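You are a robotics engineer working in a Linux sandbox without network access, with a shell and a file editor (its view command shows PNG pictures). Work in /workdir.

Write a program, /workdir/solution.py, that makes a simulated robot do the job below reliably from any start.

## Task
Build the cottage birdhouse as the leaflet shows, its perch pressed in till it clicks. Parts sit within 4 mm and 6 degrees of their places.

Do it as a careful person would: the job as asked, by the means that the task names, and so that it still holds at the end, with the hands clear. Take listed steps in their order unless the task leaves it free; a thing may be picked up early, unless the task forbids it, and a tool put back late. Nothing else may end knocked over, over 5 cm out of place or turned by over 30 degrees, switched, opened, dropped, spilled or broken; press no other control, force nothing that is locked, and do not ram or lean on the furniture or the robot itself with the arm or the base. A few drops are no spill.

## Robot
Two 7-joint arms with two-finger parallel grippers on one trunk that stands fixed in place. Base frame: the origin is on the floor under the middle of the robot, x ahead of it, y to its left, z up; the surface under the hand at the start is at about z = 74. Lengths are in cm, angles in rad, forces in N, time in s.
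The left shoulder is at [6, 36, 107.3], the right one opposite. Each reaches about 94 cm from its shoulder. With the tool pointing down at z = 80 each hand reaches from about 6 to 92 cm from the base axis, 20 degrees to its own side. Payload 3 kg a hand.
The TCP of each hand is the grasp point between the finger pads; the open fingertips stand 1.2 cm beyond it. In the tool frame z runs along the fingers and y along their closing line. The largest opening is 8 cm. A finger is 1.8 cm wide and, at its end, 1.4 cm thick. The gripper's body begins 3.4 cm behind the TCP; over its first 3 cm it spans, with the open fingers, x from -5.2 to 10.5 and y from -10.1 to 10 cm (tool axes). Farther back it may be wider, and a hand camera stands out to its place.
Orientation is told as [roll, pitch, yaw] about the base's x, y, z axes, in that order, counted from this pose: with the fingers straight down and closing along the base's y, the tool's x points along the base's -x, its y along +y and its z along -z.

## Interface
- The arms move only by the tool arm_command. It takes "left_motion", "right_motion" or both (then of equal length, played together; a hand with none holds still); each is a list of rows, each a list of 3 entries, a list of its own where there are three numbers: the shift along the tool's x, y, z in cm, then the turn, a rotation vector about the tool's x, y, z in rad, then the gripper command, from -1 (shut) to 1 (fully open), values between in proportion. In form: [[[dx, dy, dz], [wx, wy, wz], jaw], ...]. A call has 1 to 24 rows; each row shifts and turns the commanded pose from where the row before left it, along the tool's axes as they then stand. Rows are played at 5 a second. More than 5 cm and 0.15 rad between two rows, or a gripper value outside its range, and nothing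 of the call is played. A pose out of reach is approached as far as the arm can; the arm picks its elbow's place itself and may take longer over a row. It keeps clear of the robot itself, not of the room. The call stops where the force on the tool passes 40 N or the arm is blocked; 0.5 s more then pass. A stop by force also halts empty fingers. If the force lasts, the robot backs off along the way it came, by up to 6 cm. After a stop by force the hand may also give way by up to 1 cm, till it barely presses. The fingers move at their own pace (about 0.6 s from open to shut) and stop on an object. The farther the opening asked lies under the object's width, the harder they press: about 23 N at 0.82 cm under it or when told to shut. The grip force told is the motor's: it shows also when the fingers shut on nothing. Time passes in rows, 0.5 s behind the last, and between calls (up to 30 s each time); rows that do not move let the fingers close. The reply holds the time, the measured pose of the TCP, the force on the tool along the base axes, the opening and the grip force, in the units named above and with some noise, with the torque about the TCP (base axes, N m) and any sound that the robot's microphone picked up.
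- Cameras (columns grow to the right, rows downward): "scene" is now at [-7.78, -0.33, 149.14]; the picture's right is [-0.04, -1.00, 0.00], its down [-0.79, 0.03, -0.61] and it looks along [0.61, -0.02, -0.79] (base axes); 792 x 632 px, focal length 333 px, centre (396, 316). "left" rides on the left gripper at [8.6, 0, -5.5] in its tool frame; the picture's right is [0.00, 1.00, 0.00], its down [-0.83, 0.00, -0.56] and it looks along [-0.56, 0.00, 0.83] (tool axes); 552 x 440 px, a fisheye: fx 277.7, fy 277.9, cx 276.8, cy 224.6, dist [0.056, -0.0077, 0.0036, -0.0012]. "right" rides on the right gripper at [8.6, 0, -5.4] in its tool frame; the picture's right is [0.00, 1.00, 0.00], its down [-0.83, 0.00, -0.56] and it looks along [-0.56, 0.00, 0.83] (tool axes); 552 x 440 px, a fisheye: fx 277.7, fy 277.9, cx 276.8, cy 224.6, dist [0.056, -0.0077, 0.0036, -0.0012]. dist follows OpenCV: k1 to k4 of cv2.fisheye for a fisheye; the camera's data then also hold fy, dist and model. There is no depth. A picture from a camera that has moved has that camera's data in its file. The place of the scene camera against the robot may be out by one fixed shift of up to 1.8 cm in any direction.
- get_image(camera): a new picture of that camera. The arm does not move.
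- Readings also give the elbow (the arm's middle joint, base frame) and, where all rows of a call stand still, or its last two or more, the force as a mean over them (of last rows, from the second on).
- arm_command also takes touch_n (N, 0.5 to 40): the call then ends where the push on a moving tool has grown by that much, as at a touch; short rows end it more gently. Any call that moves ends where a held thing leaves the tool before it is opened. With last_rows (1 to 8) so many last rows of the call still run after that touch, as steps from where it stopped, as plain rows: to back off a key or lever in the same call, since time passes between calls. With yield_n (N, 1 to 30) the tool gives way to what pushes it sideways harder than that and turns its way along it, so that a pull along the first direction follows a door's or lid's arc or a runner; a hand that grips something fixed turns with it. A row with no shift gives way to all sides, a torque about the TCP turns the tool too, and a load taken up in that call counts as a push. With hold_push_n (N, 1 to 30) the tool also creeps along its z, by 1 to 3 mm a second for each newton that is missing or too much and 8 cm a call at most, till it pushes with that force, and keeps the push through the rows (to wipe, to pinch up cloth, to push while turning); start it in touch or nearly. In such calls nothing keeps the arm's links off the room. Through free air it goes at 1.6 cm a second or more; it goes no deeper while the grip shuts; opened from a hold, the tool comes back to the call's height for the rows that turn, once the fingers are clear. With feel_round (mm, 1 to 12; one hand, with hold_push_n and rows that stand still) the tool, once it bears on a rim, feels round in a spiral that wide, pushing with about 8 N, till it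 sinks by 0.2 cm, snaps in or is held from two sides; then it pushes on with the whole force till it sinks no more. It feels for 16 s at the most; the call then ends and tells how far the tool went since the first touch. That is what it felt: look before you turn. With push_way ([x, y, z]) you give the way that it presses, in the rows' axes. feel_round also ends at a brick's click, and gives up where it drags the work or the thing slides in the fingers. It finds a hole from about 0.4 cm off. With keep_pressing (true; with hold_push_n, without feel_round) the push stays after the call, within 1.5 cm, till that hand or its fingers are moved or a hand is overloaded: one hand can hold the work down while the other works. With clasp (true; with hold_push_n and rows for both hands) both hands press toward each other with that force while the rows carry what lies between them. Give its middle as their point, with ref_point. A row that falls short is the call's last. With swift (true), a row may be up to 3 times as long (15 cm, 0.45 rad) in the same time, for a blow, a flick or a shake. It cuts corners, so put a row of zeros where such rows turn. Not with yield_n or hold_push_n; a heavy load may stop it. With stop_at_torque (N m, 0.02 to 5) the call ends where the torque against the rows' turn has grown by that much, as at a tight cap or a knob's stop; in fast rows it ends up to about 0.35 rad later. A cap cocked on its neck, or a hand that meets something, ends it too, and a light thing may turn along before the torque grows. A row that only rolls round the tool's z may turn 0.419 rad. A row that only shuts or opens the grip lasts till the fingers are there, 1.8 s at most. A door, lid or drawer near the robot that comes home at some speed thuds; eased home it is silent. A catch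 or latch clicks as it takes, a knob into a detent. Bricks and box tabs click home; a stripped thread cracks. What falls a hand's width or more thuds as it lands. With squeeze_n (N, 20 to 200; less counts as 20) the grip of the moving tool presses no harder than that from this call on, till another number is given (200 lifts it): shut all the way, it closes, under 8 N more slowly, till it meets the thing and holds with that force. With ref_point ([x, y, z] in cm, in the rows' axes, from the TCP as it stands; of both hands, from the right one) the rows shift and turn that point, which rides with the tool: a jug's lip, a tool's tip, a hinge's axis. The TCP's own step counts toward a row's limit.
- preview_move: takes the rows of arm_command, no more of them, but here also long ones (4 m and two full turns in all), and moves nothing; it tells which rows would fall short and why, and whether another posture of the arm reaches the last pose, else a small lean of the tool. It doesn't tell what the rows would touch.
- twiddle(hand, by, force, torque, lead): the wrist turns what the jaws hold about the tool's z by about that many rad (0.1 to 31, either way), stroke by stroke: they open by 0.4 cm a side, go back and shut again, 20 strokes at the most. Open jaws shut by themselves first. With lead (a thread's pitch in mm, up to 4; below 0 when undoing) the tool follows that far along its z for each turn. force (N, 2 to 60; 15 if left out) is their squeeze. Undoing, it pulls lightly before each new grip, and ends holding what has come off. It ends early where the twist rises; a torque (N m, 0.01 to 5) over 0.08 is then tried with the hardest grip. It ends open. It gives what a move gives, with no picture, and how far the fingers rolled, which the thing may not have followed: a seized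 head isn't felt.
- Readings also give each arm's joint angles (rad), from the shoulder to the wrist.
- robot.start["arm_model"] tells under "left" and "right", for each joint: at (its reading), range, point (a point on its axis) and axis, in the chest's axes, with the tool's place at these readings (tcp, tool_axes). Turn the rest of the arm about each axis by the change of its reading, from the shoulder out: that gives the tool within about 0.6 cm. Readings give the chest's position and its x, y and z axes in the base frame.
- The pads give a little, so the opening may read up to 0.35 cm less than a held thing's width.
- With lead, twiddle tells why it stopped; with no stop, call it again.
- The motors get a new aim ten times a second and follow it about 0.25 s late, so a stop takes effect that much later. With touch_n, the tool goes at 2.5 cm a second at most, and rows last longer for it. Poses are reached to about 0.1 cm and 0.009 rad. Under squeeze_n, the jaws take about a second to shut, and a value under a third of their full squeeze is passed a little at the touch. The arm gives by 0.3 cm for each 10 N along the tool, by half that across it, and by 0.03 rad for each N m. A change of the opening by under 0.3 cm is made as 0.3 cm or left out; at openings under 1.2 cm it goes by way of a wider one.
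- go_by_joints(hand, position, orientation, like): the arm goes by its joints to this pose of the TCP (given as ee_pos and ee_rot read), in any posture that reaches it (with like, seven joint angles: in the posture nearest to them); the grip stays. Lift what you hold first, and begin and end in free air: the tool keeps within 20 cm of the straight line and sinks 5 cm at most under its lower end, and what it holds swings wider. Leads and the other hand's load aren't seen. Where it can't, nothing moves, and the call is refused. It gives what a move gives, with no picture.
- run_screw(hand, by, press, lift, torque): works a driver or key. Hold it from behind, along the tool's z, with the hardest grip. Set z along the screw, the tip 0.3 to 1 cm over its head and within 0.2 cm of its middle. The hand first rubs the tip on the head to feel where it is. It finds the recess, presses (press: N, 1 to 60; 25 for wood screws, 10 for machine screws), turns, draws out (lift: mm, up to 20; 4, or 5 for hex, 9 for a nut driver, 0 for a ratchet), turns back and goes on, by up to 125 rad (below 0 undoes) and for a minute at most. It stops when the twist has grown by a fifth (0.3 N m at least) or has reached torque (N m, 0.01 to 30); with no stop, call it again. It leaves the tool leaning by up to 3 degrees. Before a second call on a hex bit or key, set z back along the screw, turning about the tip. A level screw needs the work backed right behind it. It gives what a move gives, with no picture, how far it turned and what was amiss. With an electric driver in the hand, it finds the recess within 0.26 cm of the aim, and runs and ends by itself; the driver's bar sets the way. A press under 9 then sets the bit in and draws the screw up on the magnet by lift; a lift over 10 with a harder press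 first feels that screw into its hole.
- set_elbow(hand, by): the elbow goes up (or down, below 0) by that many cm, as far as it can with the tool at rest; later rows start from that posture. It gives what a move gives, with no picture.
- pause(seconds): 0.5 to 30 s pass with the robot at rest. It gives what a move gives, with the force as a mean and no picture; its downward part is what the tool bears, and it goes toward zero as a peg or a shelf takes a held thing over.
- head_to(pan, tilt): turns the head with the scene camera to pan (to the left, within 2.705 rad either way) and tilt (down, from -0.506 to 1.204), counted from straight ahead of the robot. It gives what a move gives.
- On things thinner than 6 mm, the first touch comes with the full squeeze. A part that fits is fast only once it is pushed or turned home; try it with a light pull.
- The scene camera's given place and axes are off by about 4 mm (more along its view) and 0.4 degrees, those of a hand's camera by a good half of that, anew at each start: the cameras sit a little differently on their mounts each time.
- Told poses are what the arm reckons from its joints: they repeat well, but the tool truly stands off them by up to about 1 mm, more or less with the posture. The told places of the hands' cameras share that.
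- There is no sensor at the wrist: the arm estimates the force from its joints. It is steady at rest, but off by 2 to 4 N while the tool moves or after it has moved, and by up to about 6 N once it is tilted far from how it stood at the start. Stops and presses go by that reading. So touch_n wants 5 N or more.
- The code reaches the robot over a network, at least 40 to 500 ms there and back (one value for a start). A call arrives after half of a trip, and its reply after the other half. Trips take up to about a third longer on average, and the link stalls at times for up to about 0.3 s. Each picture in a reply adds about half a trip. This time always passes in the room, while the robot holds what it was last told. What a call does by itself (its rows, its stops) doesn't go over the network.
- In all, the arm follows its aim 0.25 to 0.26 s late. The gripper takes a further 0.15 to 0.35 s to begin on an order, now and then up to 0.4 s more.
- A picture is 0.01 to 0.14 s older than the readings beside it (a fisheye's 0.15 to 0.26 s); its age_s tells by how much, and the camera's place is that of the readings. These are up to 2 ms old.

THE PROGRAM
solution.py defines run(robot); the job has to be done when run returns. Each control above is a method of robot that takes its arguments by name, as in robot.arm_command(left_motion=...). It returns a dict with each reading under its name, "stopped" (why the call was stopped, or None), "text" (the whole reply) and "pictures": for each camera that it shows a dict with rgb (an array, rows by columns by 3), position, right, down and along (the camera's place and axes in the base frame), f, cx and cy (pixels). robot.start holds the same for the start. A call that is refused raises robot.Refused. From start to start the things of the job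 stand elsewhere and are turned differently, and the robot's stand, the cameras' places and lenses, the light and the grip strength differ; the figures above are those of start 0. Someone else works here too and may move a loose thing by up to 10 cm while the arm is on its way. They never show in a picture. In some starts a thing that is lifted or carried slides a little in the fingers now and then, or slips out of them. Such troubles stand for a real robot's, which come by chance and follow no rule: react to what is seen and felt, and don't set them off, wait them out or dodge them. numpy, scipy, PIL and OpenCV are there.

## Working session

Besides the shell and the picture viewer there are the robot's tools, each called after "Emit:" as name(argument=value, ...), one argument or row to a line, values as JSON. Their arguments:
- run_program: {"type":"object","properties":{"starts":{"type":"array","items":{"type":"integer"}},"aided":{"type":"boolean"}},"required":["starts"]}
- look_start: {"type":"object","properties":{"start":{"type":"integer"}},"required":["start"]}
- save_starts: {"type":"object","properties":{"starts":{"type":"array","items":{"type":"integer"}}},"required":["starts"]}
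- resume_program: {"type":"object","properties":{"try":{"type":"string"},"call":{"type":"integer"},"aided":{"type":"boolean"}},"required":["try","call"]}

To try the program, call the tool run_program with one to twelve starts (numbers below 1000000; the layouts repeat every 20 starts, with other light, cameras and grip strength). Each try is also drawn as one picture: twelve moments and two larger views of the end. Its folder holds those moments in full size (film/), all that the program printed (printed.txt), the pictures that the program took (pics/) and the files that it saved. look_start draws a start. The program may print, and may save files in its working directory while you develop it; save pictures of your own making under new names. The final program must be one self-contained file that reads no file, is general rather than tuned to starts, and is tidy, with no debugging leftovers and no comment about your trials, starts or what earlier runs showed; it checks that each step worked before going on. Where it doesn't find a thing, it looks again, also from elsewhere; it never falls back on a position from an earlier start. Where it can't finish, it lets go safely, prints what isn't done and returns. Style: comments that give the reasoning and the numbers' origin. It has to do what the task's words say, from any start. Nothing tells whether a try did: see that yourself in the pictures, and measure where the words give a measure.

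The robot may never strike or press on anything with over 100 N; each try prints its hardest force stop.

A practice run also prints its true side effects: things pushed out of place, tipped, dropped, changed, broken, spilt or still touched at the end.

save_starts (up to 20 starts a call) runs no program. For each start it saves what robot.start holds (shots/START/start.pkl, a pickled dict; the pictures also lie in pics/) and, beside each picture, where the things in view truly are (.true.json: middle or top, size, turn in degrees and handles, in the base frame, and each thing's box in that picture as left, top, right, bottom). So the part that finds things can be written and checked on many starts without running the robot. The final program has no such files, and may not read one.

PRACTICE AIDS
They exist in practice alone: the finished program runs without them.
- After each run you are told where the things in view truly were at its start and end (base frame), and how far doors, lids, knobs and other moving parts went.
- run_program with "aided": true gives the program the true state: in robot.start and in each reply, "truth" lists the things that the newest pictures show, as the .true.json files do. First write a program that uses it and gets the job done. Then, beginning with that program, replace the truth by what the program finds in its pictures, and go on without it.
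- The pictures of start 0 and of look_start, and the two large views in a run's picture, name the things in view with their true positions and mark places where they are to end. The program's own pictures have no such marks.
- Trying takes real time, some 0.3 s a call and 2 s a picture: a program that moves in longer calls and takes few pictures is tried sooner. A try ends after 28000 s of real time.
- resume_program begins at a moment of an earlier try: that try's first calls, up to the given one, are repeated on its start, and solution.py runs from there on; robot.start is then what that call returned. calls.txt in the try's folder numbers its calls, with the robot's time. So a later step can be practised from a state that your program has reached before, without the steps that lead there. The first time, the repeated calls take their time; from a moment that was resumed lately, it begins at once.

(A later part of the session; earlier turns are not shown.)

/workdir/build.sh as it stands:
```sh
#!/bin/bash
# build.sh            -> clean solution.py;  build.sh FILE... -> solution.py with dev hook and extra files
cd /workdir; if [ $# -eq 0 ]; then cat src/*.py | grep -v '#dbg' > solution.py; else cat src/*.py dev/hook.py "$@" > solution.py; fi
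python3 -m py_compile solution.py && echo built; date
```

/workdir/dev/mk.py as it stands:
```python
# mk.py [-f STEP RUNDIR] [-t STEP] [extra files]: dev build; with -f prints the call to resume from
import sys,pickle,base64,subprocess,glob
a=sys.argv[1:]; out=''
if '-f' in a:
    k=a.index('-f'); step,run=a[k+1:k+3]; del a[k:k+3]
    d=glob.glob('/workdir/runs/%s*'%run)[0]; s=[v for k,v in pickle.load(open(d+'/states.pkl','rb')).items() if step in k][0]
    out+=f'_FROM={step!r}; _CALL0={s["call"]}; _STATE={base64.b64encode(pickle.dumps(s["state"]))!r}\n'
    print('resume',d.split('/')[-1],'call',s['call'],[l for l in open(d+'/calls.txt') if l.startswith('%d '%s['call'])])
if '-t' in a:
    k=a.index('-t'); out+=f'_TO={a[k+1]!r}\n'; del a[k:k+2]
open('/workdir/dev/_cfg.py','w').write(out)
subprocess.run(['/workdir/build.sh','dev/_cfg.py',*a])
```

View /workdir/runs/044_start327/film.png

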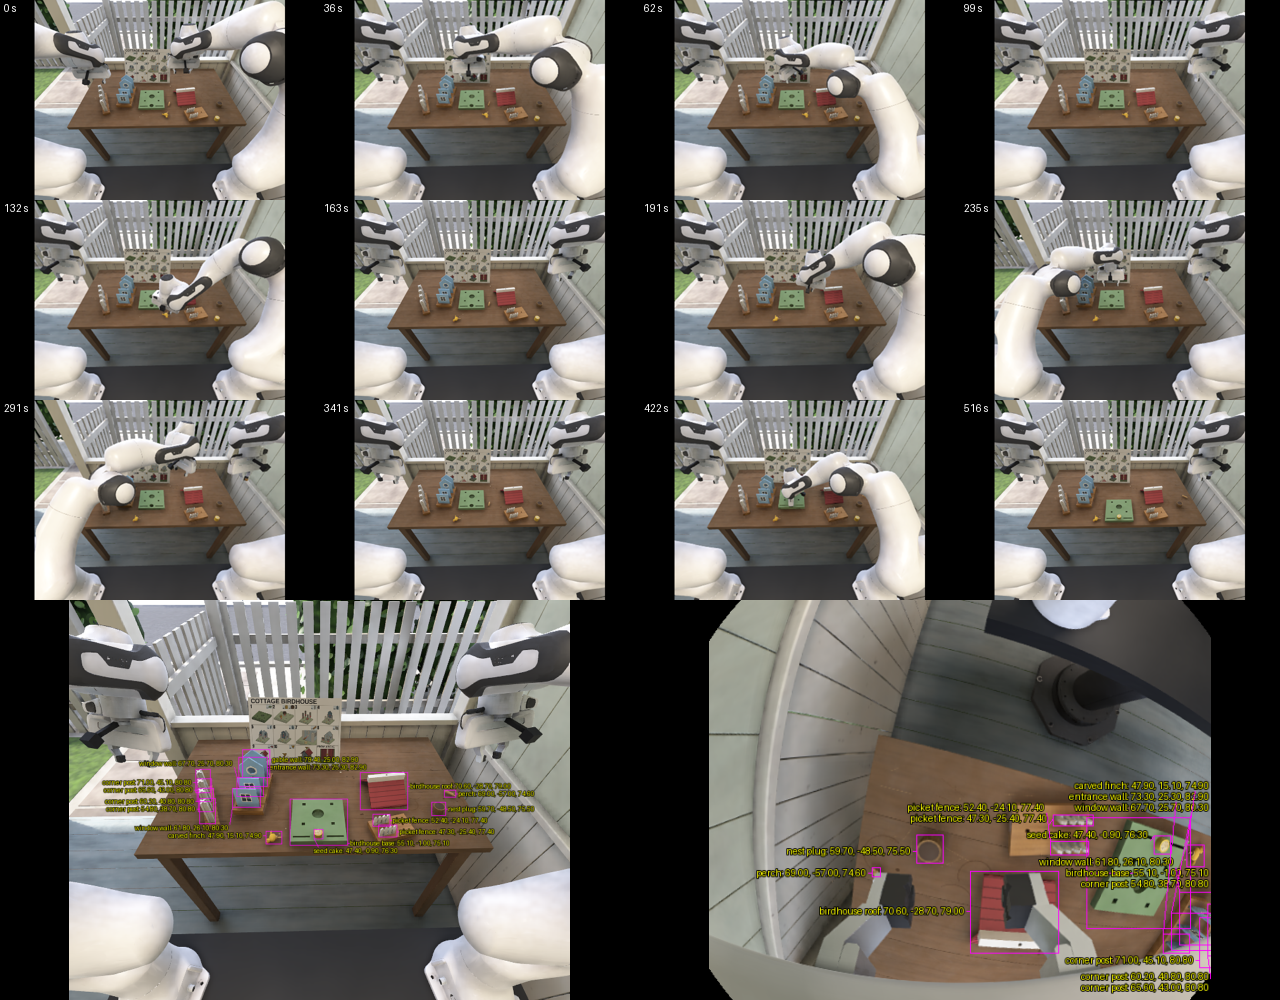

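```bash
cd /workdir; cat src/80_job.py
```

```text
# --------------------------------------------------------------------------------------------------------- the job

# A step of the leaflet: the hand that does it, the part, its seat on the base, and how far it goes down into that.
# From the front a held fence looks 0.7 mm farther off than it is, so it is aimed that much to the rear.
Step = collections.namedtuple('Step', 'side shape seat depth')
ENTRANCE_SEAT, ROOF_SEAT = flat(0, -2.5, 0), HOUSE @ shift(z=PEAK + ROOF_THICK)
STEPS = [Step('right', CAKE, raised(CAKE_HOLE, -WELL), WELL), Step('right', PLUG, raised(HOUSE, -WELL), WELL),
         *[Step('left', POST, socket, TENON) for socket in SOCKETS], Step('left', GABLE, flat(0, 7.5, 0), POST_TOP),
         *[Step('left', WINDOW, flat(x, 2.5, 0, 90 * DEG), POST_TOP) for x in (5.5, -5.5)],
         Step('left', ENTRANCE, ENTRANCE_SEAT, POST_TOP), Step('right', PERCH, ENTRANCE_SEAT @ BOSS, PERCH_TENON),
         *[Step('right', FENCE, slot @ shift(0, 0.07, -SLOT_DEPTH), SLOT_DEPTH) for slot in SLOTS],
         Step('right', ROOF, ROOF_SEAT, 1.6), Step('right', FINCH, ROOF_SEAT, PEG)]
WALLS = (GABLE, WINDOW, ENTRANCE)
SMALL = (CAKE, PLUG, PERCH, FINCH)           # the parts that lie about loose and are easily moved out of the way
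# While the perch is pressed in, the open fingers of the other hand stand behind the rear posts, at about its height. That
# hand leans away from the gable, and less so where the arm would not reach. It comes down from HOVER.
BACKINGS = [tool_at((0, 10.0, 8.5), 90 * DEG, lean * DEG) for lean in (20, 12)]
HOVER = shift(0, 1.0, 7)


class Job(Hands):
    """The steps of the leaflet."""

    clicked = False                          # whether the perch was heard to click
    taken = None                             # the part that was last picked up for its seat, and not just to be moved

    def loose(self, shape):
        return [thing for thing in self.every(shape) if thing.holder is not self.base]

    def targets(self, task):
        """Where a step's part may go, and from which side. The finch goes in whichever way round suits the arm."""
        turns = ANY_TURN if task.shape is FINCH else [np.eye(4)]
        return [self.base.pose @ task.seat @ T for T in turns], -self.base.pose[:3, 1] if task.shape is PERCH else Z

    def fits(self, thing, pose, room, spared=()):
        """Would the thing lie on the table at this pose, with that much room round it?"""
        return within(carry(pose, thing.shape.corners)[:, :2], self.table, 2.5) and all(
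            gap(thing.shape, pose, other.shape, other.pose, room) >= room
            for other in self.things if other is not thing and other not in spared and other.holder not in spared)

    def backing(self, arm, strain=2.4):
        """The pose, in the base's frame, in which that arm can back the house; None if there is none."""
        for T, limit in zip(BACKINGS, (1.2, strain)):
            tool, way = self.base.pose @ T, self.way(arm, arm.homes[0], arm.lookout, self.base.pose @ HOVER @ T, 8)
            if way and way.strain < limit and arm.posture(tool) is not None and min(
                    self.room(arm, tool, 8, self.riders(self.base)), self.arm_room(arm, arm.posture(tool))) > 1.5:
                return T
        return None

    def able(self, task, thing):
        """Yields each arm that can get a step's part to its seat, the handier first, with the grasps that allow it."""
        targets, way = self.targets(task)
        for arm in sorted(self.arms, key=lambda arm: arm.side != task.side):
            if task.shape is not PERCH or self.backing(self.partner(arm)) is not None:
                grasps = [grasp for grasp in task.shape.grasps
                          if any(any(self.options(arm, thing, target, grasp, way)) for target in targets)]
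                if grasps:
                    yield arm, grasps

    def can_take(self, arm, thing, grasps):
        return any(any(self.options(arm, thing, thing.pose, grasp)) for grasp in grasps)

    def can_move(self, thing):
        return any(self.can_take(arm, thing, thing.shape.handles or thing.shape.grasps) for arm in self.arms)

    def rehearse(self, site, under):
        """Goes through the job in thought, with the base at `site` and the parts that lie `under` it gone. Returns the
        small parts to be moved first and those to be moved at their turn, or None if the hands would lack room."""
        before, everything = [(thing, thing.local, thing.holder) for thing in self.things], self.things
        first, later = list(under), []
        self.base.local, self.things = site, [thing for thing in everything if thing not in under]
        try:
            for task in STEPS:
                things = [t for t in everything if t.shape is task.shape and t.holder is not self.base]
                thing = next((t for arm, grasps in self.able(task, things[0]) for t in things
                              if t in under or self.can_take(arm, t, grasps)), None)
                if thing is None:
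                    thing = things[0]
                    if task.shape not in SMALL or not any(self.able(task, thing)):
                        _DBG['why'] = task.shape.name, any(self.able(task, things[0]))  #dbg
                        return None
                    (later if self.can_move(thing) else first).append(thing)
                thing.local, thing.holder = task.seat, self.base
                self.things += [thing] * (thing not in self.things)
            return first, later
        finally:
            self.things = everything
            for thing, local, holder in before:
                thing.local, thing.holder = local, holder

    def choose_site(self):
        """The perch goes in from the front, so the base has to face the robot, where both arms reach well: that is
        round x = 53, y = -1. Returns the site and the parts that have to be moved first."""
        here = levelled(BASE, self.base.pose)
        sites = [here] + [flat(x, y, here[2, 3], yaw * DEG) for x in range(45, 68, 2) for y in range(-25, 14, 2)
                          for yaw in range(-180, 1, 15)]
        small = [thing for thing in self.things if thing.shape in SMALL]
        movable = [thing for thing in small if self.can_move(thing)]
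        on_top = [thing for thing in small if gap(BASE, here, thing.shape, thing.pose, 0.2) < 0.2]
        ranked = []
        for site in sites:
            x, y, askew = *site[:2, 3], abs(wrap(yaw_of(site) + 90 * DEG))
            if askew < 91 * DEG and self.fits(self.base, site, 1.5, small):
                ranked.append((((x - 53) / 5) ** 2 + abs(y + 1) / 5 + askew / (15 * DEG) + (site is not here), site))
        best, cost = None, np.inf
        for price, site in sorted(ranked, key=lambda r: r[0]):
            # Moving a part aside counts as much as 10 cm off the best place. A near thing is not worth more thought.
            under = [t for t in small if gap(BASE, site, t.shape, t.pose, 1.5) < 1.5 or t in on_top]
            if price + 2 * len(under) < cost - 1 and set(under) <= set(movable):
                moves = self.rehearse(site, under)
                price += 2 * sum(map(len, moves)) if moves else np.inf
                # The base will not stand exactly there, so a site at the edge of what can be done is a poor one.
                for x, y in itertools.product((-0.7, 0.7), repeat=2):
                    if price < cost and not self.rehearse(shift(x, y) @ site, under):
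                        price += 4
                if price < cost:
                    best, cost = (site, [t for t in moves[0] if t in movable]), price
        if best is None:
            raise Trouble('there is no room for the house')
        return best

    def spots(self, thing, rest, site, holds, takers=()):
        """Yields poses in which a part would rest in nobody's way, and be easy to take with the house at `site`: for the
        nearer arm, or the nearer of the `takers`. It has to get there in one of the `holds`: an arm and a grasp."""
        shape, house = thing.shape, Thing(HOUSE_SPACE, site)
        holds = [(arm, grasp) for arm, grasp in holds if from_above(shape, rest, grasp)]
        if not holds:
            return
        # What counts there is a grip for the job, or else one that can tip it onto a better side.
        better = list(itertools.takewhile(lambda T: T is not rest, shape.rests + shape.falls))
        tipping = [g for g in shape.handles if any(from_above(shape, T, g) for T in better)]
        grasps = next(filter(None, ([g for g in kind if from_above(shape, rest, g)]
                                    for kind in (shape.grasps, tipping, [grasp for _, grasp in holds]))))
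        headings = np.array([heading(tool) for grasp in grasps for tool in from_above(shape, rest, grasp)])
        centred, now = shift(*-carry(rest, shape.middle)[:2]) @ rest, yaw_of(thing.pose @ inv(rest))
        # It is best not carried far, and turned so that the hand can come with little turn of its wrist.
        places = sorted(itertools.product(range(36, 76, 3), range(-75, 76, 3), np.arange(8) * 45 * DEG),
                        key=lambda p: np.hypot(*(p[:2] - thing.middle[:2])) / 10 + abs(wrap(p[2] - now)) / 2 +
                        min(wrap(headings + p[2]) ** 2))
        large = [other for other in self.things if other.shape not in SMALL] + [house]
        # If it can be helped, it leaves room for the hand round the other small parts, too.
        for (room, elbow_room, limit), (x, y, yaw) in itertools.product(((3.0, 8.0, 3), (2.0, 4.0, 9)), places):
            pose, arm = flat(x, y, 0, yaw) @ centred, self.nearest(y, takers)[0]
            self.things.append(house)
            good = self.fits(thing, pose, room) and self.fits(thing, pose, elbow_room, large) and any(
                cost < limit for grasp in grasps for cost, _ in self.options(arm, thing, pose, grasp))
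            self.things.remove(house)
            if good and any(any(self.options(arm, thing, pose, grasp)) for arm, grasp in holds):
                yield pose

    def set_aside(self, thing, site, takers=()):
        """Lays a part down elsewhere, on the best of its sides that it can be tipped onto."""
        shape = thing.shape
        self.park_both()
        holds = [(arm, grasp) for arm in self.arms for grasp in shape.handles or shape.grasps
                 if self.can_take(arm, thing, [grasp])]
        for rest in shape.rests + shape.falls:
            with contextlib.suppress(OutOfReach):
                return self.move(thing, list(itertools.islice(self.spots(thing, rest, site, holds, takers), 8)))
        raise OutOfReach(f'there is no way to move the {thing.name}')

    def put_back(self, arm):
        """Sets the held thing down where it lay, or else on a free spot."""
        thing = arm.load
        grasp = Grasp(inv(thing.local), arm.width, arm.width + 1.0)
        spots = (pose for rest in thing.shape.rests + thing.shape.falls
                 for pose in self.spots(thing, rest, self.base.pose, [(arm, grasp)]))
        for pose in itertools.chain([] if leans(thing.shape, thing.origin) else [thing.origin], spots):
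            for _, tool in self.options(arm, thing, pose, grasp):
                return self.lay_down(arm, tool @ thing.local)
        raise Trouble(f'there is nowhere to put the {thing.name} down')

    def stand_back(self):
        self.park_both()
        self.watch()

    def place_base(self):
        self.stand_back()
        site, blocking = self.choose_site()
        dbg('site', site[:2, 3], round(yaw_of(site) / DEG), [t.name for t in blocking])  #dbg
        for thing in blocking:
            self.set_aside(thing, site)
            self.stand_back()
        for _ in range(4):
            distance, angle = apart(self.base.pose, site)
            if distance < 0.8 and angle < 4 * DEG:
                return
            try:
                self.move(self.base, [site])
            except OutOfReach:               # the wrist can't do a half turn in one go; the base is square enough for two
                self.move(self.base, [site @ T for T in QUARTER_TURNS[1::2]])
        raise Trouble('the base does not get to its place')

    def take(self, task):
        """Picks up a part for a step, and returns the arm that holds it."""
        targets, way = self.targets(task)
        self.taken = None
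        for attempt in range(4):
            self.stand_back()
            # A part that has got out of its rack may be in the way, so it goes first.
            things = [thing for thing in self.loose(task.shape) if not thing.holder] or self.loose(task.shape)
            able, choices = dict(self.able(task, things[0])), []
            for arm, grasps in able.items():
                for thing in things:
                    plan = self.plan(arm, thing, targets, grasps, way)
                    if plan:
                        choices.append((plan.cost + 4 * (arm.side != task.side), arm, thing, grasps))
                        break
            # A loose part that can't be taken as it lies, or at which the hand has failed twice, is laid elsewhere. In
            # that way one arm may also pass it to the other.
            failures = sum(np.linalg.norm(T[:3, 3] - things[0].middle) < 5 for T in self.failures)
            if not things[0].holder and (not choices and attempt < 3 or failures > 1 and attempt == 0):
                with contextlib.suppress(OutOfReach):
                    self.set_aside(things[0], self.base.pose, able)
                    continue
            if not choices:
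                break
            _, arm, self.taken, grasps = min(choices, key=lambda choice: choice[0])
            self.fetch(arm, self.taken, targets, grasps, way)
            return arm
        raise OutOfReach(f'there is no way to take the {task.shape.name}')

    def fit(self, task):
        """Does one step of the leaflet."""
        def seat_for(pose):
            return min((task.seat @ T for T in ANY_TURN), key=lambda T: apart(self.base.pose @ T, pose)[1])

        for thing in self.loose(task.shape):                       # a part may have dropped right into its seat
            if not thing.holder and apart(thing.pose, self.base.pose @ task.seat)[0] < 0.35 and thing.pose[2, 2] > 0.995:
                thing.seat = seat_for(thing.pose)
                return thing.put(thing.pose, self.base)
        arm = next((arm for arm in self.arms if arm.load), None) or self.take(task)
        thing, seat = arm.load, seat_for(arm.load.goal)
        self.park(self.partner(arm))
        if task.shape is PERCH:
            self.press_perch(arm)
        else:
            self.insert(arm, seat, task.depth, self.every(ROOF) if task.shape is FINCH else [
                post for post in self.every(POST) if task.depth == POST_TOP and apart(post.seat, seat)[0] < 6])
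        self.check_seat(arm, thing, seat)

    def press_perch(self, arm):
        """The house slides at 8 N and the perch takes up to 25 N, so the other hand stands behind the house."""
        helper, wall = self.partner(arm), self.every(ENTRANCE)[0]
        out = -self.base.pose[:3, 1]
        self.travel(arm, shift(*(4 * out)) @ wall.pose @ BOSS @ inv(arm.load.local))
        self.sight(arm, [wall])
        backing, out = self.backing(helper, 3.6), -self.base.pose[:3, 1]
        backing = BACKINGS[-1] if backing is None else backing     # it may yet get there out of another posture
        self.travel(helper, self.base.pose @ HOVER @ backing, 8)
        try:
            helper.go(self.base.pose @ shift(0, 1.0, 0) @ backing, 0.6, touch_n=7)
            helper.go(self.base.pose @ backing, 0.3)
            clicks = arm.clicks
            self.enter_boss(arm, wall, out)
            # Steps of 2 mm add up to 3 N each; the robot would stop by itself at 40 N. If nine do not bring the click,
            # the perch is jammed and would only slide through the fingers, so it is worked round in its hole.
            rest = arm.reading('force') @ out - 7
            for k in range(1, 21):
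                if arm.clicks > clicks:
                    break
                if k % 10 and arm.reading('force') @ out - rest < 32:
                    arm.glide(shift(*(-0.2 * out)) @ arm.aim, 0.2)
                else:
                    arm.feel_round(-out, 30)
                dbg('press', arm.pose[:3, 3], arm.reading('force'), arm.reply[helper.side + '_force'], arm.opening)  #dbg
            self.clicked = arm.clicks > clicks
            arm.glide(shift(*((0.3 if self.clicked else 3) * out)) @ arm.pose, 0.2)
            if not self.clicked:
                raise Trouble('the perch does not click')
            self.release(arm, out, 3)
        finally:
            helper.glide(shift(*(-1.0 * out)) @ helper.aim, 0.5)
            helper.glide(helper.lifted(helper.aim, helper.aim[2, 3] + 9), 2.0)
            self.park(helper)

    def enter_boss(self, arm, wall, out):
        """Brings the perch's tenon into its hole, as far as it goes with a light push."""
        perch, start, clicks = arm.load, PERCH_TENON + 0.3, arm.clicks
        arm.settle(shift(*(start * out)) @ wall.pose @ BOSS @ inv(perch.local))
        for attempt, (z, x) in enumerate(NUDGES[1:]):
            self.line_up(arm, lambda: wall.pose @ BOSS @ shift(x, 0, z), (0, PERCH_TENON, 0), start, out, [wall])
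            before = arm.aim
            if arm.feel(-out, start + 0.3, 0.1, 7) > 0.6 and attempt % 3 == 2:
                arm.feel_round(-out, 9)
            if arm.clicks > clicks:
                return
            # The house may have slid, so the picture has to tell how far the tenon is in.
            self.follow_base(arm.look())
            dbg('perch', (inv(wall.pose @ BOSS) @ perch.pose)[:3, 3], arm.reading('force'))  #dbg
            if (inv(wall.pose @ BOSS) @ perch.pose)[1, 3] > -0.4:
                return
            arm.glide(before, 0.4)
        arm.go(shift(*(2 * out)) @ arm.aim, 1.0)
        raise Trouble('the perch does not find its hole')

    def turn_finch(self):
        """Turns the finch on its peg till it sits across the ridge as in the leaflet."""
        finch = self.every(FINCH)[0]
        for _ in range(3):
            if finch.holder is not self.base:
                self.fit(STEPS[-1])
            if abs(yaw_of(finch.local)) < 3 * DEG:
                return
            target = upright(self.base.pose @ shift(*finch.local[:3, 3]), finch.pose)
            arm = next((arm for arm in (self.right, self.left) if self.plan(arm, finch, [target], FINCH_TWIST)), None)
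            if arm is None:
                raise OutOfReach('there is no way to turn the finch')
            self.park(self.partner(arm))
            self.seize(arm, finch, [target], FINCH_TWIST)
            goal = about(arm.aim[:3, 3], turn(Z, yaw_of(self.base.pose) - yaw_of(finch.pose))) @ arm.aim
            arch = arm.arch(arm.joints, arm.aim, goal, 0)
            try:
                for T in arch.path[1:] if arch else ():
                    arm.go(T, 2.0)
            finally:
                self.release(arm)
            self.check_seat(arm, finch, ROOF_SEAT @ turn(Z, yaw_of(finch.local)))
        raise Trouble('the finch does not turn')

    def steps(self):
        counts = collections.Counter()
        steps = [('survey', self.survey), ('base', self.place_base)]
        for task in STEPS:
            counts[task.shape] += 1
            number = str(counts[task.shape]) if sum(s.shape is task.shape for s in STEPS) > 1 else ''
            steps.append((f'{task.shape.name} {number}'.strip(), functools.partial(self.fit, task)))
        return steps + [('turn of the finch', self.turn_finch)]

    def recover(self, afresh):
        """Gets the hands off whatever they may touch, and finds what has been lost. A part that was only being moved is
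        put back. To begin `afresh`, so is one on its way to its seat; but not a wall, which might topple."""
        for arm in self.arms:
            if not arm.load and arm.jaw == -1:
                arm.grip(arm.width + 1.0)
            if arm.pose[2, 3] < TABLE + 30:
                arm.glide(arm.lifted(arm.aim, arm.aim[2, 3] + 6), 1.0, touch_n=10)
        with contextlib.suppress(Lost):
            self.watch()
        try:
            for thing in self.things:
                if thing.lost:
                    self.seek(thing)
        finally:                             # if the search has failed, the next one then has both hands for it
            for arm in self.arms:
                if arm.load and (arm.load is not self.taken or afresh and arm.load.shape not in WALLS):
                    self.failures.append(arm.load.goal @ inv(arm.load.local))
                    self.put_back(arm)

    def attempt(self, name, action, tries=7):
        """Tries a step till it has worked. Tells whether it has."""
        for k in range(tries):
            try:
                if k:
                    self.recover(k % 3 == 0)
                action()
                return True
            except Exception as error:       # whatever it is, the hands have to be brought to a safe end
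                isinstance(error, (Trouble, self.robot.Refused)) or dbg(__import__('traceback').format_exc())  #dbg
                print(f'{name}: {error}')
        return False

    def retire(self, arm):
        """Takes a hand out of the way; what it still holds goes back to where it came from."""
        if arm.load:
            self.put_back(arm)
        self.park(arm)

    def let_go(self, arm):
        """The last resort: lowers what a hand holds till it rests on something, and opens there."""
        if arm.load:
            arm.feel(-Z, arm.pose[2, 3] - TABLE, 0.5, 7)
            self.release(arm)
        self.park(arm)

    def work(self, steps):
        """Each step builds on those before it, so the work ends at the first that can't be done."""
        undone = [name for name, _ in itertools.dropwhile(lambda step: self.attempt(*step), steps)]
        for arm in self.arms:
            any(self.attempt(f'{arm.side} hand', functools.partial(end, arm), 2) for end in (self.retire, self.let_go))
        if not self.clicked and 'perch' not in undone:
            undone.append('the click of the perch')
        print('Not done: ' + ', '.join(undone) if undone else 'The birdhouse is built.')


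def run(robot):
    job = Job(robot)
    job.work(job.steps())
```

```bash
cd /workdir; ./build.sh; awk 'length>122 {print FILENAME": "FNR": "length}' solution.py; cp solution.py /tmp/clean_now.py; python3 dev/mk.py; cat dev/sum.sh
```

```text
built
solution.py: 1355: 124
built
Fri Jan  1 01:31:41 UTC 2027
#!/bin/bash
# sum.sh RUNPREFIX: one line a step
for d in /workdir/runs/$1*; do echo "# $(basename $d)"; grep -v " fit \|line_up\|changed by as much\| rel \| calib\| width \| press " $(ls $d/log.txt $d/printed.txt 2>/dev/null|head -1) | sed 's/^   \. //; s/ call \([0-9]*\) clock.*/ @\1/; s/\(left [-0-9.]*\) \[.*/\1/; s/corner post/post/g; s/ wall//g; s/  */ /g; s/arm_command stopped: //; s/; the commanded pose is now the measured one//' | cut -c1-${2:-130} | tr '\n' ';' | sed 's/==/|/g'; echo; done
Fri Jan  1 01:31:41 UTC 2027
```

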